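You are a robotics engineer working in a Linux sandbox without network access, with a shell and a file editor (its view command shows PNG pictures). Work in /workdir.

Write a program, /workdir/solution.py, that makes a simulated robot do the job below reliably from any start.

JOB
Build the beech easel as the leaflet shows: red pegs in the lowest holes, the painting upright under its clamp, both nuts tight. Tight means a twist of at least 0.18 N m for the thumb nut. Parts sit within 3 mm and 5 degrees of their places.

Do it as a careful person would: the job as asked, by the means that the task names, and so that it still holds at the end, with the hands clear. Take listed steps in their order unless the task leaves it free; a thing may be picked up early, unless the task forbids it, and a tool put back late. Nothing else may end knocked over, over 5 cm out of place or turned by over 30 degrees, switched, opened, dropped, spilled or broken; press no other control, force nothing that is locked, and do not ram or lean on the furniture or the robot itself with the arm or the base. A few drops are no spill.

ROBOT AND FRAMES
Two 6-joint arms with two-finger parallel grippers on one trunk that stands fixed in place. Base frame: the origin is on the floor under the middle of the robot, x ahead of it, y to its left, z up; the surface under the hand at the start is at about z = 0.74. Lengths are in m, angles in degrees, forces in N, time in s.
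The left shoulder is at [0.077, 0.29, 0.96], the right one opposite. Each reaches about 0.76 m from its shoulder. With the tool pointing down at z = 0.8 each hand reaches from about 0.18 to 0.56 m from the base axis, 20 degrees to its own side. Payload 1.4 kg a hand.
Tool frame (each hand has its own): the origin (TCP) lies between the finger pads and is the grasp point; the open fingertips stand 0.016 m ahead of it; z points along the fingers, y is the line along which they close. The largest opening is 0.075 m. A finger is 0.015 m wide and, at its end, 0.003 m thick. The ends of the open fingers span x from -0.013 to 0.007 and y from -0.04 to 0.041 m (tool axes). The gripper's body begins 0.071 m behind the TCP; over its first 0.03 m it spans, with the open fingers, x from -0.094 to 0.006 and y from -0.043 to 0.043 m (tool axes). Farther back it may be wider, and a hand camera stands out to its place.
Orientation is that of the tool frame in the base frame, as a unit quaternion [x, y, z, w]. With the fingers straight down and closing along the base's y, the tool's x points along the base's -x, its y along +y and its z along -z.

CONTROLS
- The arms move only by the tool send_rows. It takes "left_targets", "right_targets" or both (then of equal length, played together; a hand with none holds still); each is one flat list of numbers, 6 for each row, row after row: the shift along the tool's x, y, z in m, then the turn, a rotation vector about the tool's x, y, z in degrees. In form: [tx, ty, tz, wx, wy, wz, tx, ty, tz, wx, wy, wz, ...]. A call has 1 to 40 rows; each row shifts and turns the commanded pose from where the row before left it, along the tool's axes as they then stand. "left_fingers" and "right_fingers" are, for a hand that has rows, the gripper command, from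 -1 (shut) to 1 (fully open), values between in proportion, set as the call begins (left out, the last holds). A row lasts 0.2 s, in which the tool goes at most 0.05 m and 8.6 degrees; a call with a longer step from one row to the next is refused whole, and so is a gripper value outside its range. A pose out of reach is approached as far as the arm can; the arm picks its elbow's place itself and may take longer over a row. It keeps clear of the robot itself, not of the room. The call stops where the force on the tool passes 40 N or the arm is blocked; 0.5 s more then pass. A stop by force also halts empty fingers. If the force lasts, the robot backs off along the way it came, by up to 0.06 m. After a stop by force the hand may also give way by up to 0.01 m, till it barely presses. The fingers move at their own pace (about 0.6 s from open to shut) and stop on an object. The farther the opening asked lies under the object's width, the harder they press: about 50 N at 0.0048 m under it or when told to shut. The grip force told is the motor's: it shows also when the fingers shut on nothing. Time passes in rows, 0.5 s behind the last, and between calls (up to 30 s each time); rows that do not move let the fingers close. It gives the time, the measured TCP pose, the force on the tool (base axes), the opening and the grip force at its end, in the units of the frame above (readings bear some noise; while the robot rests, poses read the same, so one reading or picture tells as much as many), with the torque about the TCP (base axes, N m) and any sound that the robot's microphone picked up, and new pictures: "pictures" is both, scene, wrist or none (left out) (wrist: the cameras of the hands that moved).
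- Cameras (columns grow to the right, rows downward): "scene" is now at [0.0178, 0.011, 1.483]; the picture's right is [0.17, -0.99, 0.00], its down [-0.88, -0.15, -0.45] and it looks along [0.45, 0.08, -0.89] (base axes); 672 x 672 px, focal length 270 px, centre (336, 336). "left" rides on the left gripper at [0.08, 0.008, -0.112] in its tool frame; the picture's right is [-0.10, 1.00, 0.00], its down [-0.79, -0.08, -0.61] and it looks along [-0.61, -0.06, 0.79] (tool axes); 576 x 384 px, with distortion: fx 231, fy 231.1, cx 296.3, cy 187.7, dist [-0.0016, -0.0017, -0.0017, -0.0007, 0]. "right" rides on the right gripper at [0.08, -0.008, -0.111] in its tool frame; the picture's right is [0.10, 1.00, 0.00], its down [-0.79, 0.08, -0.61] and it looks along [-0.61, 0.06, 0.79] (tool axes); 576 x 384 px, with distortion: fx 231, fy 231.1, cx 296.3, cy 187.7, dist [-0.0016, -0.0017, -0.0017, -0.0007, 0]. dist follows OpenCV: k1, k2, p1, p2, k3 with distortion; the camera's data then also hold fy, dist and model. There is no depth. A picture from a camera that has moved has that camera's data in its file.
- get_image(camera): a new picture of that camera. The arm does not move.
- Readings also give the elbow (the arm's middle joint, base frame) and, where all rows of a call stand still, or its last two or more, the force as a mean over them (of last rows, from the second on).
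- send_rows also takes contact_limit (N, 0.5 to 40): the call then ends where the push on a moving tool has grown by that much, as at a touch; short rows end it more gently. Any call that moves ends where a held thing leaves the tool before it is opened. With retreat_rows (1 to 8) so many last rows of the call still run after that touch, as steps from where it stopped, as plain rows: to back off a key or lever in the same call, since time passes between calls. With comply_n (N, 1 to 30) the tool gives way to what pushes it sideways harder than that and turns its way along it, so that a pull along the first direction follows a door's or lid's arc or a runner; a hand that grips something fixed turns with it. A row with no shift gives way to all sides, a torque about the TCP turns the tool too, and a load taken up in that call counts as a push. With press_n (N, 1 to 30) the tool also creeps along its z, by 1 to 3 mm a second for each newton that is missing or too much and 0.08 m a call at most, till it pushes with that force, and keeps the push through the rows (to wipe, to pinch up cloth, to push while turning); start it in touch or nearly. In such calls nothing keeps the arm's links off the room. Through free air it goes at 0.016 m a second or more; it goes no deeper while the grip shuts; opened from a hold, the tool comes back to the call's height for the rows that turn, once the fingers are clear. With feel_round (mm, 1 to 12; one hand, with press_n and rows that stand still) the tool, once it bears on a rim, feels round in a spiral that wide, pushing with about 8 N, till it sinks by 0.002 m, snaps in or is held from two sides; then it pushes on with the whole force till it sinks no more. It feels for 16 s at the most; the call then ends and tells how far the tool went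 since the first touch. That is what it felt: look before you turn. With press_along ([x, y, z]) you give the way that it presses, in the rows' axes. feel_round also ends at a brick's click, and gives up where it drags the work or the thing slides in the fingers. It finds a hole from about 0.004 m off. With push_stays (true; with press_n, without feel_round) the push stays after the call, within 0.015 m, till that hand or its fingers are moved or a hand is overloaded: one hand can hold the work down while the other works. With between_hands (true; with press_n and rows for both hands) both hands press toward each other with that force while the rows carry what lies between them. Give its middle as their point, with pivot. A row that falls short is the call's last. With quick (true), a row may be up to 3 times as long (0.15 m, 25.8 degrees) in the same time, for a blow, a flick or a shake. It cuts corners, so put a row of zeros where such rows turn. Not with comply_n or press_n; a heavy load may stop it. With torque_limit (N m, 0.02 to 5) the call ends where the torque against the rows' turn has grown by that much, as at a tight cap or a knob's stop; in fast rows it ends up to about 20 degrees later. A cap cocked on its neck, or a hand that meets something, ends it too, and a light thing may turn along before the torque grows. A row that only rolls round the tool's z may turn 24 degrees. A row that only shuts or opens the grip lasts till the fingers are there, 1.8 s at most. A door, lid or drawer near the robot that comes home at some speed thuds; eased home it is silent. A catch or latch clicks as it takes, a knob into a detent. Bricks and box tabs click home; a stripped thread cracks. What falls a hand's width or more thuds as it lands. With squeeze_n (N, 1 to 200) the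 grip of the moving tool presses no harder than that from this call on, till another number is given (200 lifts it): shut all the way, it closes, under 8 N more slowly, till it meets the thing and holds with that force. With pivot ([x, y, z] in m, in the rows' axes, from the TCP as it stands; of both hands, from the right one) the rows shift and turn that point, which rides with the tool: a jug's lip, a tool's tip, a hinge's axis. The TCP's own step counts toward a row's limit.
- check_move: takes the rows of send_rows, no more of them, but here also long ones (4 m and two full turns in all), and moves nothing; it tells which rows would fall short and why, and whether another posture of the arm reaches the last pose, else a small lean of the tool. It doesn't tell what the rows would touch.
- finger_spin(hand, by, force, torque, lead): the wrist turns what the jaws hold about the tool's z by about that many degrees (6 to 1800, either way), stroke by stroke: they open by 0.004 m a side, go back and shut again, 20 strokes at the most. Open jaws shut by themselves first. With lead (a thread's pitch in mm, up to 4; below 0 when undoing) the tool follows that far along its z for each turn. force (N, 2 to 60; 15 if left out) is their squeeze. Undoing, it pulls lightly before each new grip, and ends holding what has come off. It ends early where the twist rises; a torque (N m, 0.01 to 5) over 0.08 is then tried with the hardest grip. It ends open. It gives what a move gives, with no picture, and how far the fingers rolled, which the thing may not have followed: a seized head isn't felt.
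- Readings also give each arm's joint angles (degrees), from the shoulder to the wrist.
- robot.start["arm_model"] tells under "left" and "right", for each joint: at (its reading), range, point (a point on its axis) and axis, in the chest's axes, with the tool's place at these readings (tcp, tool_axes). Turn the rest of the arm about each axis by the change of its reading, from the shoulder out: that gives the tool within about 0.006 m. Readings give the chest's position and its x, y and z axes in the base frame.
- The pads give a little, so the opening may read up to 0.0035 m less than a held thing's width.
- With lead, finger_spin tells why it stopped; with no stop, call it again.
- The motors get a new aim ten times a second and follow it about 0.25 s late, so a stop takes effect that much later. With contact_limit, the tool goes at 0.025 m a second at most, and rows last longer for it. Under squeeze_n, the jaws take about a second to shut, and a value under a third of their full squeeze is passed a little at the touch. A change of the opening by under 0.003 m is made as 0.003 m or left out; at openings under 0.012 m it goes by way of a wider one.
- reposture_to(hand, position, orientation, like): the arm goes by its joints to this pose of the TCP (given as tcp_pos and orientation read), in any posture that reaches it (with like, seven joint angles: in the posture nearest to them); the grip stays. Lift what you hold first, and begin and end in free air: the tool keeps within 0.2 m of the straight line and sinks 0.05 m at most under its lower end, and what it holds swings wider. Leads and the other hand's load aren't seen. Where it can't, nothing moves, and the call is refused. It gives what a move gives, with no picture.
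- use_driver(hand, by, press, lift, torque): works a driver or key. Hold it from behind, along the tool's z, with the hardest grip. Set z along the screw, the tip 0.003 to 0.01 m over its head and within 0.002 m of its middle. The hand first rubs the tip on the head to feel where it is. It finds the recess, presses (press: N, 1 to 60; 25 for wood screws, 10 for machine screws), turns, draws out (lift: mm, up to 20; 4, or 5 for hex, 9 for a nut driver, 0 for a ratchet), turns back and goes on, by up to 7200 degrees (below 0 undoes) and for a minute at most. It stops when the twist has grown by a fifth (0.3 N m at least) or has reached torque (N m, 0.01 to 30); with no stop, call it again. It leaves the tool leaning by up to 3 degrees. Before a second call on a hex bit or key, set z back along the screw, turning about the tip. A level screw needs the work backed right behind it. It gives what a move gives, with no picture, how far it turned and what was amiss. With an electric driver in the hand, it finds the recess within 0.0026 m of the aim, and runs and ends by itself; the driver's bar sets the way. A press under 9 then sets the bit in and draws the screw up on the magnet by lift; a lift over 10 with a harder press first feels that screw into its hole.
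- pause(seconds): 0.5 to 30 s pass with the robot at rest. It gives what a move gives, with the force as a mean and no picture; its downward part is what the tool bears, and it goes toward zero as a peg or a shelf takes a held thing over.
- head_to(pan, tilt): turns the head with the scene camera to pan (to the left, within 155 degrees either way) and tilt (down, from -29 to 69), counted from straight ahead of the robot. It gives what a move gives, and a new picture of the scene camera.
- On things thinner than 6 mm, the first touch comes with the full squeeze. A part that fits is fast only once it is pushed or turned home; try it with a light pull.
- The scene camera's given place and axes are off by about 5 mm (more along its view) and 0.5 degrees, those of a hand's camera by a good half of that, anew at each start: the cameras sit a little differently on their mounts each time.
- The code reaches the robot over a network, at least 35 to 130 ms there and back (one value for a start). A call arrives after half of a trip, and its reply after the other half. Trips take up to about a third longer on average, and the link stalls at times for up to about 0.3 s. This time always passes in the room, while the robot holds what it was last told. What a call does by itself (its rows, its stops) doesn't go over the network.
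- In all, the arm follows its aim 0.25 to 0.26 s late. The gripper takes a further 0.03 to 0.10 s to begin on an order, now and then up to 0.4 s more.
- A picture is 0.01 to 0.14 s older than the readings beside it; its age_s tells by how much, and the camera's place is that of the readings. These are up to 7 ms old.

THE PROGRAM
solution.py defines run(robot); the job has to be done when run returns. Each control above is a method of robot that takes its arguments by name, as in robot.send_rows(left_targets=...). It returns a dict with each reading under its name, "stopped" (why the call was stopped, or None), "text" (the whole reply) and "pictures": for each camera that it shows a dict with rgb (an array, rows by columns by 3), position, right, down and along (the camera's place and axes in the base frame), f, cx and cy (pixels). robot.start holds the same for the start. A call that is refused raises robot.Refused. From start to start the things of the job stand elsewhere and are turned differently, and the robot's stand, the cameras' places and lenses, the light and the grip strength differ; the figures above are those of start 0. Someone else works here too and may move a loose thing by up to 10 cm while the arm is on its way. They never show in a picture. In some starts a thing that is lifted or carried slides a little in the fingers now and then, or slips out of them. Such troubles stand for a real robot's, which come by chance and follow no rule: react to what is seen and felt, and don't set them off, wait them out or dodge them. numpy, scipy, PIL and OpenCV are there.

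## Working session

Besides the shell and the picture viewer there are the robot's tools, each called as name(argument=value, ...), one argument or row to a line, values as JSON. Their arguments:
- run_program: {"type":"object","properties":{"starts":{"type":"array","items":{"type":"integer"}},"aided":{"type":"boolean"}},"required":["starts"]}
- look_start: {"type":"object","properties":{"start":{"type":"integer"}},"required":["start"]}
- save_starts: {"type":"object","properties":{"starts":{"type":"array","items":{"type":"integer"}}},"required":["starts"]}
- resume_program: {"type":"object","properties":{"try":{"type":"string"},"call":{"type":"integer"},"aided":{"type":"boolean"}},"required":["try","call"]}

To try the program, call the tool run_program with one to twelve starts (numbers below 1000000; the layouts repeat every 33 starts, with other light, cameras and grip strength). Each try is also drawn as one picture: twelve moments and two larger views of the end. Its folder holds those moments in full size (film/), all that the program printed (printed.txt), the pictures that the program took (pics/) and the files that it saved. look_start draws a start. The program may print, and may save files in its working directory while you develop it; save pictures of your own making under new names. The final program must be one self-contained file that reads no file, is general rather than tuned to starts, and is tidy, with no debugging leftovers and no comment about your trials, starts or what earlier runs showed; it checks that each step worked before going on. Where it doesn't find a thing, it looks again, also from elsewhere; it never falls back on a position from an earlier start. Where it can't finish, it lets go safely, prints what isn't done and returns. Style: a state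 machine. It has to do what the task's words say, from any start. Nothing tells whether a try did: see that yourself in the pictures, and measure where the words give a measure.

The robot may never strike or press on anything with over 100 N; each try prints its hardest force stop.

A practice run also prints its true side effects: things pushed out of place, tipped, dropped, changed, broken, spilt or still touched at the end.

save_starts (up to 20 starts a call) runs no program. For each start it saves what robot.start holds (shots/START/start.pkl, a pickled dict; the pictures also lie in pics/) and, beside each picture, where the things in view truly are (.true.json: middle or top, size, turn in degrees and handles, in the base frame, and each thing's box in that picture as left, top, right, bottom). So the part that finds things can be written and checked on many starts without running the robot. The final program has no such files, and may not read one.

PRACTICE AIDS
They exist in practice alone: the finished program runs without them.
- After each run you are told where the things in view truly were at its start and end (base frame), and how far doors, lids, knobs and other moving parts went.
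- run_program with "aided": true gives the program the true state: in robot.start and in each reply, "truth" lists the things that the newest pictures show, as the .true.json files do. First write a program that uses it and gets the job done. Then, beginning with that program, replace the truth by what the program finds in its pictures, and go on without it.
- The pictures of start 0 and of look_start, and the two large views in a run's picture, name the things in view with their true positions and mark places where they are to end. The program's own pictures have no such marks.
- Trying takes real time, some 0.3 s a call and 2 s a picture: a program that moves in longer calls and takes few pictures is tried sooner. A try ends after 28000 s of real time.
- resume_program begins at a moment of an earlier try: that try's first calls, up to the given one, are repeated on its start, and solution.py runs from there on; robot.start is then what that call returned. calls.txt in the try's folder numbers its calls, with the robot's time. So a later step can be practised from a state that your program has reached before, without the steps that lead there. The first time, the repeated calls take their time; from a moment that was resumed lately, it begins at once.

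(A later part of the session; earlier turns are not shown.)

run_program(
  starts=[0],
)

```text
start 0: the program ran to its end; ended at 60 s after 54 calls; force stops 0; side effects: none; picture: runs/010_start0/film.png
truly, at the start (base frame, m): easel sill middle [0.465, -0.088, 0.754], turned 79.0 degrees; easel foot middle [0.364, 0.382, 0.754], turned -140.0 degrees; easel foot middle [0.373, -0.097, 0.754], turned -171.0 degrees; dipper rail middle [0.264, -0.058, 0.754], turned -69.0 degrees; dipper cup middle [0.3, -0.282, 0.757], turned -91.0 degrees; easel upright middle [0.495, 0.245, 0.752], turned -91.0 degrees; ledge peg middle [0.3, 0.157, 0.748], turned -100.0 degrees; easel upright middle [0.496, 0.285, 0.752], turned -90.0 degrees; ledge peg middle [0.343, 0.198, 0.748], turned -107.0 degrees; easel ledge middle [0.613, -0.152, 0.751], turned 174.0 degrees; small canvas painting middle [0.595, 0.383, 0.79], turned -51.0 degrees; canvas clamp middle [0.425, -0.281, 0.751], turned -1.0 degrees; head rail middle [0.471, 0.126, 0.746], turned 130.0 degrees; thumb nut middle [0.552, -0.073, 0.749], turned -55.0 degrees; thumb nut middle [0.545, -0.253, 0.749], turned -137.0 degrees
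truly, at the end (base frame, m): easel sill middle [0.465, -0.088, 0.754], turned 79.0 degrees; easel foot middle [0.364, 0.382, 0.754], turned -140.0 degrees; easel foot middle [0.373, -0.097, 0.754], turned -171.0 degrees; dipper rail middle [0.264, -0.058, 0.754], turned -69.0 degrees; dipper cup middle [0.3, -0.282, 0.757], turned -91.0 degrees; easel upright middle [0.495, 0.245, 0.752], turned -91.0 degrees; ledge peg middle [0.3, 0.157, 0.748], turned -100.0 degrees; easel upright middle [0.496, 0.285, 0.752], turned -90.0 degrees; ledge peg middle [0.343, 0.198, 0.748], turned -107.0 degrees; easel ledge middle [0.613, -0.152, 0.751], turned 174.0 degrees; small canvas painting middle [0.595, 0.383, 0.79], turned -51.0 degrees; canvas clamp middle [0.425, -0.281, 0.751], turned -1.0 degrees; head rail middle [0.471, 0.126, 0.746], turned 130.0 degrees; thumb nut middle [0.552, -0.073, 0.749], turned -55.0 degrees; thumb nut middle [0.545, -0.253, 0.749], turned -137.0 degrees; brush tin middle [0.834, -0.509, 0.838], turned -90.0 degrees
dict_keys(['stopped', 'text', 'taken', 'pictures']) taken
0.3 0.049 0.0
-0.3 0.026 0.1
-0.6 0.015 0.0
-1 0.0 38.6
1 0.0746 0.1
before [ 0.776 -1.322  1.308 -1.023 -1.078 -0.67 ]
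time_s: 43.6
left_tcp_pos: [0.248, 0.5021, 1.0006]
left_orientation: [-0.261, 0.965, -0.001, 0.002]
left_wrist_force: [-0.1, -0.1, -1.5]
left_wrist_torque: [0.07, 0.01, 0.06]
left_opening: 0.0746
left_grasp_force: 0.0
left_joint angles: [-44.9, 10.1, 0.0, 88.8, 81.0, 89.8, -14.6]
left_elbow: [0.1069, 0.3471, 1.2201]
right_tcp_pos: [0.3518, -0.2475, 0.9106]
right_orientation: [0.014, 1.0, -0.002, -0.005]
right_wrist_force: [1.1, 0.2, -0.5]
right_wrist_torque: [0.03, -0.07, -0.03]
right_opening: 0.075
right_grasp_force: 0.0
right_joint angles: [8.8, 17.1, 0.0, 100.8, 62.7, 90.1, 10.4]
right_elbow: [0.157, -0.285, 1.2121]
chest position: [-0.0, 0.0001, 0.96]
chest axes: [[1.0, 0.0, 0.0], [0.0, 1.0, 0.0], [0.0, 0.0, 1.0]]
head pan, tilt: [9.8, 63.0]
reposture [ 0.257  1.446  0.385 -1.215  0.125  1.873]
centre [ 0.042 -0.029  0.374  0.054  0.133 -0.048] band [0.45  1.258 0.892 1.041 1.196 0.573]
dict_keys(['stopped', 'text', 'right hand would fall short', 'pictures']) right hand would fall short: row 1 (row 1: the arm would meet the robot's body; short by 0.056 m and 0.0 degrees; no clear posture reaches the last pose from here)
every row is in reach
stopped in row 8 (right hand): the force on the tool changed by as much as was asked; the commanded pose now lies on the row's line, as far along as the tool got time_s: 52.8
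left_tcp_pos: [0.2485, 0.5031, 1.0015]
left_orientation: [-0.261, 0.965, 0.001, 0.004]
left_wrist_force: [0.5, -0.1, 0.8]
left_wrist_torque: [0.0, -0.01, 0.01]
left_opening: 0.0746
left_grasp_force: 0.0
left_joint angles: [-44.9, 10.1, 0.0, 88.6, 80.9, 89.9, -14.6]
left_elbow: [0.1069, 0.3471, 1.2201]
right_tcp_pos: [0.3993, -0.4241, 0.7566]
right_orientation: [0.001, 1.0, 0.0, -0.002]
right_wrist_force: [-0.2, 0.7, 1.9]
right_wrist_torque: [-0.03, -0.01, 0.0]
right_opening: 0.0
right_grasp_force: 38.5
right_joint angles: [-17.9, 44.0, 0.0, 97.1, 39.1, 90.1, -17.8]
right_elbow: [0.2541, -0.363, 1.1502]
right joints allow a turn about the tool's z of: [140.0, -100.0]
chest positi
centre [ 0.053  0.212  0.003 -0.191  0.158 -0.057] band [0.448 1.352 0.759 0.921 1.065 0.801]
```

```bash
cd /workdir; ls; ls dev runs; wc -l dev/*.py; cat dev/head.py dev/kin.py
```

```text
dev
lay.py
pics
runs
shots
solution.py
start0
truth_tab.py
dev:
arm0.py
armfit.py
base0.py
base1.py
crop.py
dims.json
eye.py
fit0.py
fit1.py
head.py
kin.py
kin0.py
lib.py
parts0.py
rect.py
shapes.py

runs:
002_start1
004_start0
005_start1
006_start0
006_start1
007_start0
008_start0
009_start0
009_start1
010_start0
   52 dev/arm0.py
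   31 dev/armfit.py
   25 dev/base0.py
   24 dev/base1.py
   14 dev/crop.py
  141 dev/eye.py
   45 dev/fit0.py
   71 dev/fit1.py
   10 dev/head.py
  146 dev/kin.py
   22 dev/kin0.py
    6 dev/lib.py
   31 dev/parts0.py
   11 dev/rect.py
  126 dev/shapes.py
  755 total
import itertools
import math

import cv2
import numpy as np
from scipy.ndimage import maximum_filter1d
from scipy.spatial import ConvexHull
from scipy.spatial.transform import Rotation

PIXEL_ORIGIN = 0.5

# ---------------------------------------------------------------- poses and kinematics
# Lengths are in metres, angles in degrees; a twist is a shift (m) and a turn (rad).

HANDS = ('left', 'right')
SIDE = {'left': 1.0, 'right': -1.0}
OTHER = {'left': 'right', 'right': 'left'}
LIMITS = np.array([[-148, 173], [-88, 118], [24, 175], [-88, 88], [2, 178], [-118, 118]], float)
UPPER_ARM, FOREARM, FOREARM_BEND = 0.264, math.hypot(0.06, 0.245), math.atan2(0.06, 0.245)
SHOULDER_Z = 0.96
TABLE_Z = 0.74
DOWN = np.diag([-1.0, 1.0, -1.0])
UP = np.array([0.0, 0.0, 1.0])
MM = 0.001


def rx(a):
    c, s = math.cos(math.radians(a)), math.sin(math.radians(a))
    return np.array([[1, 0, 0], [0, c, -s], [0, s, c]])


def ry(a):
    c, s = math.cos(math.radians(a)), math.sin(math.radians(a))
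    return np.array([[c, 0, s], [0, 1, 0], [-s, 0, c]])


def rz(a):
    c, s = math.cos(math.radians(a)), math.sin(math.radians(a))
    return np.array([[c, -s, 0], [s, c, 0], [0, 0, 1]])


def pose(R=None, p=(0, 0, 0)):
    T = np.eye(4)
    if R is not None:
        T[:3, :3] = R
    T[:3, 3] = p
    return T


def shift(x=0.0, y=0.0, z=0.0):
    return pose(None, (x, y, z))


def inv(T):
    return pose(T[:3, :3].T, -T[:3, :3].T @ T[:3, 3])


def apply(T, points):
    return np.asarray(points) @ T[:3, :3].T + T[:3, 3]


def turn(vector):
    return cv2.Rodrigues(np.asarray(vector, float))[0]


def turn_vector(R):
    return Rotation.from_matrix(R).as_rotvec()


def twist(A, B):
    """The step from pose A to pose B in A's axes."""
    return np.r_[A[:3, :3].T @ (B[:3, 3] - A[:3, 3]), turn_vector(A[:3, :3].T @ B[:3, :3])]


def stepped(T, step):
    return T @ pose(turn(step[3:]), step[:3])


def between(A, B, share):
    return stepped(A, twist(A, B) * share)


def gap(A, B):
    """Distance (m) and angle (degrees) between two poses."""
    cos = (np.trace(A[:3, :3].T @ B[:3, :3]) - 1) / 2
    return float(np.linalg.norm(A[:3, 3] - B[:3, 3])), math.degrees(math.acos(max(-1.0, min(1.0, cos))))


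def wrap(a, period=360.0):
    return (a + period / 2) % period - period / 2


def heading(v):
    return math.degrees(math.atan2(v[1], v[0]))


def unit(v):
    return v / (np.linalg.norm(v, axis=-1, keepdims=True) + 1e-12)


def link_frames(hand, q):
    """Frames behind the shoulder, elbow and the three wrist joints, and the tool's."""
    s = SIDE[hand]
    T = pose(rz(-s * q[0]), [0.06, 0.3 * s, SHOULDER_Z])
    frames = []
    for step in (pose(ry(q[1]), [0.02, 0, 0]), pose(ry(q[2]), [0, 0, 0.264]), pose(ry(q[3]), [-0.06, 0, 0.245]),
                 pose(rx(-s * q[4]), [0, 0, 0.074]), pose(ry(q[5])), pose(rx(90 * s), [0.044, -0.1663 * s, 0])):
        T = T @ step
        frames.append(T)
    return frames


def fk(hand, q):
    return link_frames(hand, q)[-1]


def ik(hand, T):
    """Joint angles for a tool pose, or None where it is too far away."""
    s = SIDE[hand]
    w = T[:3, 3] - 0.044 * T[:3, 0] - 0.1663 * T[:3, 2] - [0.06, 0.3 * s, SHOULDER_Z]
    azimuth = heading(w)
    M = rz(-azimuth) @ T[:3, :3] @ rx(-90 * s)
    pitch = math.atan2(-s * M[0, 1], -s * M[2, 1]) % (2 * math.pi)
    r, z = math.hypot(w[0], w[1]) - 0.02 - 0.074 * math.sin(pitch), w[2] - 0.074 * math.cos(pitch)
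    cos = (r * r + z * z - UPPER_ARM ** 2 - FOREARM ** 2) / (2 * UPPER_ARM * FOREARM)
    if abs(cos) > 1:
        return None
    bend = math.acos(cos)
    shoulder = math.atan2(r, z) - math.atan2(FOREARM * math.sin(bend), UPPER_ARM + FOREARM * math.cos(bend))
    elbow = bend + FOREARM_BEND
    return np.degrees([-s * math.radians(azimuth), shoulder, elbow, pitch - shoulder - elbow,
                       math.acos(max(-1.0, min(1.0, M[1, 1]))), math.atan2(-s * M[1, 0], s * M[1, 2])])


def joint_margin(q):
    return -99.0 if q is None else float(min((q - LIMITS[:, 0]).min(), (LIMITS[:, 1] - q).min()))


def margin(hand, T):
    return joint_margin(ik(hand, T))


def joint_axes(hand, q):
    """Axes of the six joints, a point on each, and the tool's pose."""
    s = SIDE[hand]
    F = link_frames(hand, q)
    axes = np.array([[0, 0, -s], F[0][:3, 1], F[0][:3, 1], F[0][:3, 1], -s * F[2][:3, 0], F[4][:3, 1]])
    points = np.array([[0.06, 0.3 * s, SHOULDER_Z]] + [F[i][:3, 3] for i in (0, 1, 2, 3, 3)])
    return axes, points, F[-1]


def jacobian(hand, q, point=None):
    """Shift of a point on the tool and the tool's turn (base axes) for one radian of each joint."""
    axes, points, T = joint_axes(hand, q)
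    return np.vstack([np.cross(axes, (T[:3, 3] if point is None else point) - points).T, axes.T])
```

```bash
cd /workdir; cat dev/shapes.py dev/eye.py dev/lib.py
```

```text
# ---------------------------------------------------------------- shapes
# Surfaces: how red against blue they are (log ratio) and how bright (log), or None where that varies.

SURFACES = {'unknown': (None, None), 'table': (-0.45, -0.2), 'beech': (0.95, 0.1), 'walnut': (0.65, -0.5),
            'red': (1.3, -0.5), 'black': (0.0, -1.2), 'hole': (0.95, -1.1), 'brass': (1.1, None),
            'steel': (0.0, None), 'canvas': (0.1, 0.45), 'picture': (None, None)}
SURFACE_ID = {name: i for i, name in enumerate(SURFACES)}
WARMTH, BRIGHTNESS = np.array([[np.nan if v is None else v for v in s] for s in SURFACES.values()]).T


class Shape:
    """A rigid thing, given in mm: convex solids to cast rays at, and the edges that a picture shows."""

    def __init__(self, surface):
        self.surface = surface
        self.solids, self.lines, self.circles, self.rods, self.corners = [], [], [], [], []

    def solid(self, points, surface=None):
        points = np.array(points, float) * MM
        hull = ConvexHull(points)
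        planes = np.array(list({tuple(np.round(e, 5) + 0.0): e for e in hull.equations}.values()))
        self.solids.append((planes, SURFACE_ID[surface or self.surface]))
        self.corners.append(points[hull.vertices])
        return points, hull

    def hull(self, points, surface=None):
        points, hull = self.solid(points, surface)
        pairs = {tuple(sorted(set(face) & set(hull.simplices[j])))
                 for i, face in enumerate(hull.simplices) for j in hull.neighbors[i]
                 if hull.equations[i, :3] @ hull.equations[j, :3] < 0.995}
        self.lines += [(points[a], points[b]) for a, b in sorted(pairs)]
        return self

    def block(self, boxes, cuts=(), surface=None):
        """The union of boxes less the cuts, each as (x0, x1, y0, y1, z0, z1)."""
        every = np.array(list(boxes) + list(cuts), float).reshape(-1, 3, 2)
        grid = [np.unique(every[:, k]) for k in range(3)]
        full = np.zeros([len(g) + 1 for g in grid], bool)
        for i, box in enumerate(every):
            full[tuple(slice(*(np.searchsorted(grid[k], box[k]) + 1)) for k in range(3))] = i < len(boxes)
        for k in range(3):
            cells = np.moveaxis(full, k, 0).astype(int)
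            around = cells[:, 1:, 1:] + cells[:, 1:, :-1] + cells[:, :-1, 1:] + cells[:, :-1, :-1]
            change = np.diff(around % 2, axis=0)
            u, v = [g for n, g in enumerate(grid) if n != k]
            for i, j in zip(*np.nonzero(change.any(0))):
                for ends in np.nonzero(change[:, i, j])[0].reshape(-1, 2):
                    self.lines.append(tuple(np.insert([u[i], v[j]], k, grid[k][e]) * MM for e in ends))
        while full.any():
            lo = np.argwhere(full)[0]
            hi = lo + 1
            for k in (2, 1, 0):
                while full[tuple(slice(a, b + (n == k)) for n, (a, b) in enumerate(zip(lo, hi)))].all():
                    hi[k] += 1
            full[tuple(slice(a, b) for a, b in zip(lo, hi))] = False
            self.solid(list(itertools.product(*[(g[a - 1], g[b - 1]) for g, a, b in zip(grid, lo, hi)])), surface)
        return self

    def rod(self, a, b, radius, surface=None, rims=(0, 1)):
        a, b = np.array(a, float), np.array(b, float)
        axis = unit(b - a)
        u = np.roll(np.abs(axis), 1)
        v = np.cross(axis, u)
        ring = [radius * (u * math.cos(t) + v * math.sin(t)) for t in np.arange(20) * math.pi / 10]
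        self.solid([end + r for end in (a, b) for r in ring], surface)
        self.circles += [((a, b)[k] * MM, u * radius * MM, v * radius * MM) for k in rims]
        if np.linalg.norm(b - a) > 1:
            self.rods.append((a * MM, b * MM, radius * MM))
        return self

    def disc(self, centre, normal, radius, surface='hole'):
        return self.rod(centre, np.add(centre, np.multiply(normal, 0.05)), radius, surface, rims=(1,))

    def done(self):
        corners = np.vstack(self.corners)
        self.lo, self.hi = corners.min(0), corners.max(0)
        self.middle, self.radius = (self.lo + self.hi) / 2, np.linalg.norm(self.hi - self.lo) / 2
        self.planes = np.vstack([p for p, _ in self.solids])
        self.first_plane = np.cumsum([0] + [len(p) for p, _ in self.solids[:-1]])
        self.solid_surface = np.array([s for _, s in self.solids])
        return self

    def outline(self, eye, spacing):
        """Points along the edges and along the rods' sides as seen from eye, with tangent and edge number."""
        lines = list(self.lines)
        for a, b, radius in self.rods:
            axis = unit(b - a)
            toward = eye - a - axis * ((eye - a) @ axis)
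            cos = radius / (np.linalg.norm(toward) + 1e-9)
            if cos < 0.9:
                for s in (-1, 1):
                    r = radius * (unit(toward) * cos + s * np.cross(axis, unit(toward)) * math.sqrt(1 - cos * cos))
                    lines.append((a + r, b + r))
        points, tangents, edges = [], [], []
        for k, (a, b) in enumerate(lines):
            n = max(1, int(np.linalg.norm(b - a) / spacing))
            points.append(a + (b - a) * ((np.arange(n) + 1.0) / (n + 1))[:, None])
            tangents.append(np.tile(unit(b - a), (n, 1)))
            edges.append(np.full(n, k))
        for k, (centre, u, v) in enumerate(self.circles):
            n = max(8, int(9 * np.linalg.norm(u) / spacing))
            t = (np.arange(n) * 2 * math.pi / n)[:, None]
            points.append(centre + u * np.cos(t) + v * np.sin(t))
            tangents.append(unit(v * np.cos(t) - u * np.sin(t)))
            edges.append(len(lines) + 4 * k + np.arange(n) * 4 // n)
        return np.vstack(points), np.vstack(tangents), np.concatenate(edges)

    def cast(self, eye, rays):
        """Where unit rays from eye first meet the shape: distance, normal, surface."""
        slope = rays @ self.planes[:, :3].T
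        height = self.planes[:, :3] @ eye + self.planes[:, 3]
        t = -height / np.where(np.abs(slope) < 1e-9, 1e-9, slope)
        entering = np.where(slope < -1e-9, t, -np.inf)
        enter = np.maximum.reduceat(entering, self.first_plane, axis=1)
        leave = np.minimum.reduceat(np.where(slope < -1e-9, np.inf, t), self.first_plane, axis=1)
        enter[(enter > leave) | (enter < 0)] = np.inf
        nearest = enter.argmin(1)
        distance = enter[np.arange(len(rays)), nearest]
        plane = (entering == distance[:, None]).argmax(1)
        return distance, self.planes[plane, :3], self.solid_surface[nearest]


def rectangle(x, y, z):
    return [(i * x, j * y, z) for i in (-1, 1) for j in (-1, 1)]


# ---------------------------------------------------------------- pictures

class Picture:
    """One camera picture with its lens."""

    def __init__(self, data):
        self.rgb = np.ascontiguousarray(data['rgb'][:, :, :3]).astype(np.float32)
        self.height, self.width = self.rgb.shape[:2]
        self.f = np.array([data['f'], data.get('fy', data['f'])])
        self.centre = np.array([data['cx'], data['cy']]) - PIXEL_ORIGIN
        self.dist = np.array(data.get('dist', np.zeros(5)), float)
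        axes = Rotation.from_matrix(np.c_[data['right'], data['down'], data['along']]).as_matrix()
        self.read_pose = pose(axes, data['position'])
        self.dark = 0.06 * float(self.rgb.mean()) + 2.0

    def project(self, points):
        """Pixels of points given in the camera's frame."""
        p = points[..., :2] / np.maximum(points[..., 2:], 1e-3)
        x, y = p[..., 0], p[..., 1]
        r2 = np.minimum(x * x + y * y, 4.0)
        k1, k2, p1, p2, k3 = self.dist
        radial = 1 + r2 * (k1 + r2 * (k2 + r2 * k3))
        return np.stack([x * radial + 2 * p1 * x * y + p2 * (r2 + 2 * x * x),
                         y * radial + 2 * p2 * x * y + p1 * (r2 + 2 * y * y)], -1) * self.f + self.centre

    def inside(self, pixels, border=3):
        return ((pixels >= border) & (pixels <= [self.width - 1 - border, self.height - 1 - border])).all(-1)

    def sample(self, pixels, image=None):
        if not pixels.size:
            return np.zeros(pixels.shape[:-1] + (3,), np.float32)
        pixels = pixels.astype(np.float32)
        return cv2.remap(self.rgb if image is None else image, pixels[..., 0], pixels[..., 1], cv2.INTER_LINEAR,
                         borderMode=cv2.BORDER_REPLICATE)

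    def tones(self, rgb):
        """Warmth (red against blue) and brightness, both as logarithms."""
        rgb = np.maximum(rgb, 0) + self.dark
        return np.log(rgb[..., 0] / rgb[..., 2]), np.log(rgb @ np.float32([0.3, 0.55, 0.15]))


def cast(things, eye, rays):
    """First meeting of rays with things (shape, pose): distance, normal, surface and the thing's number."""
    n = len(rays)
    distance, normal = np.full(n, np.inf), np.tile(UP, (n, 1))
    surface, owner = np.zeros(n, int), np.full(n, -1)
    for k, (shape, T) in enumerate(things):
        origin, local = T[:3, :3].T @ (eye - T[:3, 3]), rays @ T[:3, :3]
        with np.errstate(divide='ignore', invalid='ignore'):
            a, b = (shape.lo - 1e-5 - origin) / local, (shape.hi + 1e-5 - origin) / local
        enter, leave = np.minimum(a, b).max(1), np.maximum(a, b).min(1)
        near = np.nonzero((enter <= leave) & (leave > 0) & (enter < distance))[0]
        if len(near):
            d, nrm, s = shape.cast(origin, local[near])
            first = d < distance[near]
            hit = near[first]
            distance[hit], normal[hit], surface[hit], owner[hit] = d[first], nrm[first] @ T[:3, :3].T, s[first], k
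    return distance, normal, surface, owner


class Edges:
    """The edge points of some things that a picture should show, and the steps in colour found across each."""

    def __init__(self, picture, camera, things, wanted, spacing=4.0):
        self.picture, self.camera = picture, camera
        eye, f = camera[:3, 3], picture.f[0]
        rows = [np.zeros((0, 11))]
        for k in wanted:
            shape, T = things[k]
            local_eye = apply(inv(T), eye)
            away = max(np.linalg.norm(local_eye - np.clip(local_eye, shape.lo, shape.hi)), 0.06)
            p, t, e = shape.outline(local_eye, spacing * away / f)
            rows.append(np.c_[apply(T, p), t @ T[:3, :3].T, p, e + 1000 * k, np.full(len(p), k)])
        rows = np.vstack(rows)
        seen = apply(inv(camera), rows[:, :3])
        rows = rows[(seen[:, 2] > 0.02) & picture.inside(picture.project(seen), 4)]
        ray = rows[:, :3] - eye
        away = np.linalg.norm(ray, axis=1)
        across = np.cross(ray, rows[:, 3:6]) / away[:, None]
        broad = np.linalg.norm(across, axis=1)
        across = unit(across)
        depth = ray @ camera[:3, 2]
        aside = across * (1.5 * depth / f)[:, None]
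        met = cast(things, eye, unit(np.vstack([ray, ray - aside, ray + aside])))
        distance, normal, surface, owner = [m.reshape(3, len(rows), *m.shape[1:]) for m in met]
        front = (owner[1:] != rows[:, 10]) & (distance[1:] < away - 0.004)
        warmth, light = WARMTH[surface[1:]], BRIGHTNESS[surface[1:]] + 0.5 * (normal[1:, :, 2] - 1)
        alike = (surface[1] == surface[2]) & ((normal[1] * normal[2]).sum(1) > 0.93)
        keep = ((distance[0] > away - 0.0006) & (broad > 0.25) & ~front.any(0) & ~alike
                & (owner[1:] == rows[:, 10]).any(0))
        rows, self.warmth, self.light = rows[keep], warmth[:, keep], light[:, keep]
        self.point, self.local = rows[:, :3], rows[:, 6:9]
        self.edge, self.thing = rows[:, 9].astype(int), rows[:, 10].astype(int)
        self.pixel = self.pixels(self.point)
        along = unit(self.pixels(self.point + 1e-4 * rows[:, 3:6]) - self.pixel)
        self.normal = along[:, ::-1] * [1, -1]
        self.gain = np.stack([((self.pixels(self.point + 1e-5 * e) - self.pixel) * self.normal).sum(1) / 1e-5
                              for e in np.eye(3)], 1)
        side = np.sign((self.gain * across[keep]).sum(1))[:, None]
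        self.normal, self.gain = self.normal * side, self.gain * side

    def pixels(self, points):
        return self.picture.project(apply(inv(self.camera), points))

    def search(self, reach):
        """Scores the colour steps within reach pixels of each point against the step expected there."""
        t = np.arange(-2 * int(reach) - 6, 2 * int(reach) + 7) / 2.0
        line = self.pixel[:, None] + t[:, None] * self.normal[:, None]
        along = (self.normal[:, ::-1] * [1, -1])[:, None]
        rgb = sum(self.picture.sample(line + s * along) for s in (-1.2, 0.0, 1.2)) / 3
        slope = (rgb[:, 6:-4] - rgb[:, 4:-6]) + 0.7 * (rgb[:, 7:-3] - rgb[:, 3:-7])
        slope = np.linalg.norm(slope + 0.7 * slope.mean(-1, keepdims=True), axis=-1)
        a, b, c = slope[:, :-2], slope[:, 1:-1], slope[:, 2:]
        peak = (b > a) & (b >= c) & self.picture.inside(line[:, 6:-6], 2)
        place = t[6:-6] + 0.25 * (a - c) / np.minimum(a - 2 * b + c, -1e-6)
        before = self.picture.tones((rgb[:, 1:-11] + rgb[:, 2:-10] + rgb[:, 3:-9]) / 3)
        after = self.picture.tones((rgb[:, 9:-3] + rgb[:, 10:-2] + rgb[:, 11:-1]) / 3)
        warmer, brighter = after[0] - before[0], after[1] - before[1]
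        want_warmer, want_brighter = [(v[1] - v[0])[:, None] for v in (self.warmth, self.light)]
        with np.errstate(invalid='ignore', divide='ignore'):
            by_colour = np.clip(warmer / want_warmer * 2.2 - 0.2, 0, 1)
            by_light = np.where(np.abs(want_brighter) > 0.22, np.clip(brighter * np.sign(want_brighter) / 0.2 - 0.2, 0, 1),
                                0.6 * np.clip(np.hypot(brighter, 0.5 * warmer) / 0.2 - 0.3, 0, 1))
            score = np.where(np.abs(want_warmer) > 0.7, by_colour, by_light)
            for tone, want in zip((before[0], after[0]), self.warmth):
                score = score * np.nan_to_num(np.clip((0.95 - np.abs(tone - want[:, None])) / 0.35, 0, 1), nan=1.0)
        strongest = maximum_filter1d(b, 9, axis=1)
        score = np.where(peak, score * np.clip(2.5 * b / (strongest + 1e-6) - 1.25, 0, 1), 0.0)
        best = np.argsort(-score, axis=1)[:, :min(8, 2 + int(reach) // 3)]
        self.score, self.place = np.take_along_axis(score, best, 1), np.take_along_axis(place, best, 1)
        self.place = np.where(self.score > 0, self.place, 0.0)
        return self

    def match(self, moved, width):
        """For points moved by so many pixels: where their edges lie, and how sure that is (0 to 1)."""
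        like = self.score * np.exp(-0.5 * ((self.place - moved[:, None]) / width) ** 2)
        sharp = like ** 3
        sure = like.max(1)
        return (sharp * self.place).sum(1) / (sharp.sum(1) + 1e-30), sure

import os
os.environ['OPENBLAS_NUM_THREADS']='1'
import os
for _f in os.environ.get('MODS','head kin shapes eye').split():
    exec(compile(open(f'/workdir/dev/{_f}.py').read(),f'/workdir/dev/{_f}.py','exec'))
np.set_printoptions(precision=3,suppress=True,linewidth=170)
```

```bash
cd /workdir; cat dev/parts0.py dev/fit0.py dev/arm0.py dev/crop.py lay.py; cat dev/dims.json
```

```text
DIM = dict(span=55., s_n=25., s_d=14., f_n0=-70., f_n1=-55., f_d=14., f_b0=41., f_b1=70., f_bd=14., m_y=21., m_w=13., m_l=18., m_d=20.,
    r_t=14., r_n=25., r_d=14., r_pw=48., r_ph=12., r_cy=-31., r_ro=20., r_ri=17., r_rh=20.,
    t_w=12., t_l=17., t_h=20., u_top=205., u_ch=5., u_cw=6., u_cl=9., u_r=2.5, h0=20., h1=40., h2=60., h_r=4.,
    p_h=16., p_r=3.5, p_R=8.,
    l_b=20., l_t=14., l_lip=5., l_w=20., l_l=26.,
    c_b=18., c_t=14., c_lip=5., c_w=20., c_l=26., c_kw=70., c_k0=0., c_k1=18.,
    k_r=3.5, n_r=14., n_h=10., n_hub=7., cup_r=16., cup_i=15., span2=55.,span3=55.,span4=55.,span5=55.)
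def build(D):
    globals().update({'_'+k:v for k,v in D.items()})
    S={}
    S['sill']=Shape('beech').block([(-100,100,-14,14,0,28)],[(x-_s_n/2,x+_s_n/2,-14,14,28-_s_d,28) for x in(-_span,_span)])
    S['foot']=Shape('beech').block([(-12,12,-83,83,0,28)],[(-12,12,_f_n0,_f_n1,28-_f_d,28),(-12,12,_f_b0,_f_b1,0,_f_bd),(-_m_w/2,_m_w/2,_m_y-_m_l/2,_m_y+_m_l/2,28-_m_d,28)])
    S['rail']=Shape('beech').block([(-85,85,-_r_t/2,_r_t/2,0,28),(-_r_pw/2,_r_pw/2,_r_t/2-62,-_r_t/2,0,_r_ph)],[(x-_r_n/2,x+_r_n/2,-_r_t/2,_r_t/2,0,_r_d) for x in(-_span2,_span2)]).rod((0,_r_cy,_r_ph),(0,_r_cy,_r_rh),_r_ro,'brass').disc((0,_r_cy,_r_rh),UP,_r_ri,'unknown')
    u=Shape('beech').block([(-_t_w/2,_t_w/2,-_t_l/2,_t_l/2,-_t_h,0)]).hull(rectangle(9,12,0)+rectangle(9,12,_u_top-_u_ch)+rectangle(_u_cw,_u_cl,_u_top)).rod((0,0,_u_top),(0,0,243-_t_h),_u_r,'steel',rims=(1,))
    for z in(_h0,_h1,_h2):
        for s in(-1,1): u.disc((0,12*s,z),(0,s,0),_h_r)
    S['upright']=u
    S['peg']=Shape('red').hull([(_p_R/math.cos(math.pi/8)*math.cos(t),y,_p_R/math.cos(math.pi/8)*math.sin(t)) for t in (np.arange(8)+0.5)*math.pi/4 for y in(-_p_h,0)]).rod((0,0,0),(0,38-_p_h,0),_p_r,rims=(1,))
    S['ledge']=Shape('beech').block([(-90,90,_l_b-56,_l_b,0,_l_t),(-90,90,_l_b-56,_l_b-56+_l_lip,_l_t,23)],[(x-_l_w/2,x+_l_w/2,-_l_l/2,_l_l/2,0,_l_t) for x in(-_span3,_span3)])
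    S['clamp']=Shape('walnut').block([(-74,74,_c_b-56,_c_b,22-_c_t,22),(-74,74,_c_b-56,_c_b-56+_c_lip,0,22-_c_t),(-_c_kw/2,_c_kw/2,_c_k0,_c_k1-0.01,0,22-_c_t)],[(x-_c_w/2,x+_c_w/2,-_c_l/2,_c_l/2,22-_c_t,22) for x in(-_span4,_span4)])
    S['head']=Shape('beech').block([(-80,80,-12,12,0,12)])
    for x in(-_span5,_span5): S['head'].disc((x,0,12),UP,_k_r).disc((x,0,0),-UP,_k_r)
    S['nut']=Shape('black').rod((0,0,19-_n_h),(0,0,19),_n_r).rod((0,0,0),(0,0,19-_n_h),_n_hub,rims=(0,))
    S['cup']=Shape('unknown').rod((0,0,0),(0,0,34),_cup_r)
    S['painting']=Shape('canvas').block([(-70,70,-8,8,0,100)])
    return {k:v.done() for k,v in S.items()}
NAME={'easel sill':'sill','easel foot':'foot','dipper rail':'rail','dipper cup':'cup','easel upright':'upright','ledge peg':'peg','easel ledge':'ledge','small canvas painting':'painting','canvas clamp':'clamp','head rail':'head','thumb nut':'nut'}
def true_pose(t,S):
    k=NAME[t['name']]; R=rz(t['yaw'])
    if k=='upright': R=R@rx(-90)
    return k,pose(R,np.array(t['centre'])-R@S[k].middle)
import os; os.environ['MODS']='head kin shapes eye parts0'
from lib import *
import pickle,sys,time
from crop import L,sheet
def draw(pic,E,z=2,moved=None,rows=384):
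    im=cv2.resize(pic.rgb[:rows,:,::-1].astype(np.uint8),None,fx=z,fy=z,interpolation=cv2.INTER_CUBIC)
    t,s=E.match(np.zeros(len(E.pixel)),1.0)
    for p,w in zip(E.pixel,s):
        cv2.circle(im,tuple((((p+0.5)*z-0.5)*16).astype(int)),14,(0,255,0) if w>0.3 else (0,0,255),-1,cv2.LINE_AA,4)
    return im
def wstep(T,d,c): 
    R=turn(d[3:]); return pose(R@T[:3,:3],c+R@(T[:3,3]-c)+d[:3])
def fit_cam(pic,cam,things,wanted,sig=(0.006,0.05)):
    rng=np.random.default_rng(0); S=np.array([sig[0]]*3+[sig[1]]*3)
    for it,(reach,width) in enumerate(((36,5),(20,3),(8,1.5),(4,1.0))):
        E=Edges(pic,cam,things,wanted,spacing=7 if it<2 else 4).search(reach)
        if len(E.pixel)<20: return cam,E,0
        c=cam[:3,3]; J=-np.c_[E.gain,np.cross(E.point-c,E.gain)]
        d=np.zeros(6)
        if it<2:
            grid=np.arange(-reach,reach+1); like=(E.score[:,:,None]*np.exp(-0.5*((E.place[:,:,None]-grid)/width)**2)).max(1)
            mean=np.zeros(6);cov=np.diag(S**2)*(1 if it==0 else 0.1)
            for k in range(4):
                D=rng.multivariate_normal(mean,cov,600)
                idx=np.clip(np.rint(D@J.T).astype(int)+reach,0,2*reach)
                sc=like[np.arange(len(J)),idx].mean(1)-0.003*((D/S)**2).sum(1)
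                top=D[np.argsort(-sc)[:25]];mean=top.mean(0);cov=np.cov(top.T)*1.5
            d=mean
        for k in range(5):
            m=J@d; t,s=E.match(m,width)
            d=np.linalg.solve((J.T*s)@J/width**2+np.diag(1/S**2)*3,(J.T*s)@t/width**2)
        cam=wstep(cam,d,c)
    E=Edges(pic,cam,things,wanted).search(4)
    return cam,E,E.match(np.zeros(len(E.pixel)),1.0)[1].mean()
if __name__=='__main__':
    S=build(DIM); ims=[]
    for run,i in (('009_start0',21),('007_start0',7),('009_start1',31),('007_start0',28),('009_start0',44),('007_start0',31)):
        tr=L('009_start'+run[-1])[0]['truth']
        things=[(S[k],T) for k,T in (true_pose(t,S) for t in tr if t['name'] in NAME)]
        pic=Picture(L(run)[i]['pic']); t=time.time()
        cam,E,q=fit_cam(pic,pic.read_pose,things,range(len(things)))
        d=twist(pic.read_pose,cam)
        print(run,i,q,len(E.pixel),time.time()-t,d[:3]*1000,np.degrees(d[3:]))
        ims.append(draw(pic,E,1.5,rows=230))
    sheet(ims,2)
np.set_printoptions(precision=3,suppress=True,linewidth=170)
FRICTION = np.array([0.55, 1.6, 1.1, 1.15, 1.15, 0.9])
SAG = np.array([0.0, 0.4, 0.0, 0.05, 0.0, 0.0])
class Arm:
    def __init__(s, robot, hand):
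        s.robot, s.hand = robot, hand
        s.read(robot.start); s.aim = s.q.copy()
    def read(s, reply):
        s.reply = reply
        q = np.array(reply[s.hand + '_joint angles'])[[0, 1, 3, 4, 5, 6]]
        T = pose(Rotation.from_quat(reply[s.hand + '_orientation']).as_matrix(), reply[s.hand + '_tcp_pos'])
        F = fk(s.hand, q); J = jacobian(s.hand, q)
        w = np.array([1/0.0002]*3+[1/0.0008]*3)
        e = np.r_[T[:3,3]-F[:3,3], turn_vector(T[:3,:3]@F[:3,:3].T)]
        A = np.vstack([J*w[:,None], np.eye(6)/0.0007])
        s.q = q + np.degrees(np.linalg.lstsq(A, np.r_[e*w, np.zeros(6)], rcond=None)[0])
        s.T = fk(s.hand, s.q)
    def send(s, aims, **kw):
        rows=[]; last=s.aim; A=fk(s.hand,last)
        for aim in aims:
            aim=np.clip(aim,LIMITS[:,0]+0.7,LIMITS[:,1]-0.7)
            n=1
            while True:
                P=[A]+[fk(s.hand,last+(aim-last)*i/n) for i in range(1,n+1)]
                g=np.array([gap(a,b) for a,b in zip(P,P[1:])]); over=(g/[0.048,8.3]).max()
                if over<=1: break
                n=max(n+1,int(n*over))
            for B in P[1:]:
                t=twist(A,B); rows.append(np.r_[t[:3],np.degrees(t[3:])]); A=B
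            last=aim
        s.aim=last
        for i in range(0,len(rows),40):
            k=dict(kw)
            if i+40<len(rows): k.pop('pictures',None)
            r=s.robot.send_rows(**{s.hand+'_targets':[float(v) for v in np.concatenate(rows[i:i+40])]},**k)
            s.read(r)
            if r['stopped'] or 'out of reach' in r['text']: print('STOP',r['stopped'],[l for l in r['text'].split('\n') if 'hand' in l])
        return r
    def follow(s, qs, hold=0, **kw):
        aims=[]; last=s.q.copy()
        for q in qs:
            way=np.where(abs(q-last)>0.12,np.sign(q-last),0)
            last=np.where(way!=0,q,last)
            aims.append(last+SAG+way*FRICTION)
        return s.send(aims+[aims[-1]]*hold,**kw)
    def joint_move(s,T,**kw):
        q=ik(s.hand,T); assert joint_margin(q)>0,(T,q)
        return s.follow([q],**kw)
    def line(s,T,step=0.03,**kw):
        d,a=gap(s.T,T); n=int(max(1,math.ceil(d/step),math.ceil(a/6)))
        return s.follow([ik(s.hand,between(s.T,T,i/n)) for i in range(1,n+1)],**kw)
    def err(s,T): return np.r_[(s.T-T)[:3,3]*1000,np.degrees(turn_vector(s.T[:3,:3]@T[:3,:3].T))].round(1)
import pickle,numpy as np,cv2
_L={}
def L(run):
    if run not in _L: _L[run]=pickle.load(open(f'/workdir/runs/{run}/log.pkl','rb'))
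    return _L[run]
def C(run,i,x,y,w=120,h=90,z=4):
    im=cv2.copyMakeBorder(L(run)[i]['pic']['rgb'][:,:,::-1],100,100,100,100,cv2.BORDER_CONSTANT)
    c=im[y-h//2+100:y+h//2+100,x-w//2+100:x+w//2+100]
    c=(255*(c/255.)**0.7).astype(np.uint8)
    return cv2.resize(c,None,fx=z,fy=z,interpolation=cv2.INTER_CUBIC)
def sheet(t,n=3,f='/tmp/a.png'):
    t=list(t)
    while len(t)%n: t.append(t[0]*0)
    cv2.imwrite(f,np.vstack([np.hstack(t[i:i+n]) for i in range(0,len(t),n)]))
import json,sys,glob,numpy as np,cv2
def things(s):
    seen={}
    for c in ['scene','left','right']:
        d=json.load(open(f'shots/{s}/pics/000_{c}.true.json'))
        for t in d['things']:
            seen[(t['name'],tuple(t['centre']))]=t
    return list(seen.values())
if __name__=='__main__':
    tiles=[]
    for s in range(33):
        im=np.full((300,480,3),255,np.uint8)
        def P(x,y): return (int(240-y*380),int(330-x*380))
        for sh in (0.3,-0.3):
            cv2.circle(im,P(0.06,sh),3,(0,0,0),-1)
            cv2.circle(im,P(0.06,sh),int(0.5*380),(200,200,200),1)
        for t in things(s):
            c=np.array(t['centre'][:2]);sz=t['size'];a=np.radians(t['yaw'])
            sx,sy=sz[0],sz[1]
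            if t['tilt']==90: sx,sy=sz[0],sz[2]
            ex=np.array([np.cos(a),np.sin(a)]);ey=np.array([-ex[1],ex[0]])
            pts=[P(*(c+ex*sx/2*i+ey*sy/2*j)) for i,j in((1,1),(1,-1),(-1,-1),(-1,1))]
            col={'ledge peg':(0,0,255),'thumb nut':(0,0,0),'small canvas painting':(0,160,0),'easel foot':(255,0,0),'easel sill':(255,0,255),'canvas clamp':(0,0,120)}.get(t['name'],(0,130,200))
            cv2.polylines(im,[np.array(pts)],True,col,1)
            cv2.line(im,P(*c),P(*(c+ex*0.03)),(0,0,255))
            cv2.putText(im,t['name'].split()[0][:1]+t['name'].split()[-1][:3],P(*c),0,0.35,(0,0,0))
        cv2.putText(im,str(s)+' n=%d'%len(things(s)),(5,15),0,0.5,(0,0,0))
        cv2.rectangle(im,(0,0),(479,299),(0,0,0))
        tiles.append(im)
    tiles+= [tiles[0]*0]*3
    for k in range(3):
        cv2.imwrite(f'/tmp/lay{k}.png',np.vstack([np.hstack(tiles[k*12+i*3:k*12+i*3+3]) for i in range(4)]))
{"span": 56.16689230074058, "s_n": 25.143196810168693, "s_d": 14.1921046762027, "f_n0": -69.81616633741969, "f_n1": -52.718802915587545, "f_d": 12.265331955876604, "f_b0": 38.65968737195001, "f_b1": 67.92537292080999, "f_bd": 14.456599825257683, "m_y": 17.073973821218043, "m_w": 12.55157416111646, "m_l": 18.947013961530747, "m_d": 23.516134549563873, "r_t": 15.688690481573872, "r_n": 25.300165382127652, "r_d": 12.471194991943637, "r_pw": 51.801596892666296, "r_ph": 11.534049857647531, "r_cy": -31.057320750680663, "r_ro": 20.14344288747377, "r_ri": 17.68679747048693, "r_rh": 20.01342841047407, "t_w": 12.126876504965521, "t_l": 17.974569602038784, "t_h": 20.966805232186147, "u_top": 200.74202051415506, "u_ch": 4.373806692169137, "u_cw": 4.895556904830797, "u_cl": 7.427798048544636, "u_r": 0.6954447732236799, "h0": 21.998311794355732, "h1": 44.04304736266861, "h2":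 66.0683437155709, "h_r": 4.075338120290808, "p_h": 15.930390074574348, "p_r": 3.721955465054436, "p_R": 7.9649501682022645, "l_b": 18.069701770464903, "l_t": 15.911665879165076, "l_lip": 5.675319465824611, "l_w": 19.670384218384026, "l_l": 25.246139766074062, "c_b": 18.02903276593498, "c_t": 15.525380481655086, "c_lip": 5.384239224583642, "c_w": 19.689804099128285, "c_l": 25.251978122260912, "c_kw": 60.048724638890604, "c_k0": -0.00037357086320137484, "c_k1": 17.65481458545384, "k_r": 3.545002365027816, "n_r": 13.63961664758847, "n_h": 12.649688768145372, "n_hub": 7.130149595194189, "cup_r": 16.0, "cup_i": 15.0, "span2": 56.180845420448776, "span3": 56.12888845517059, "span4": 56.11768789123591, "span5": 56.189327123364045}
```

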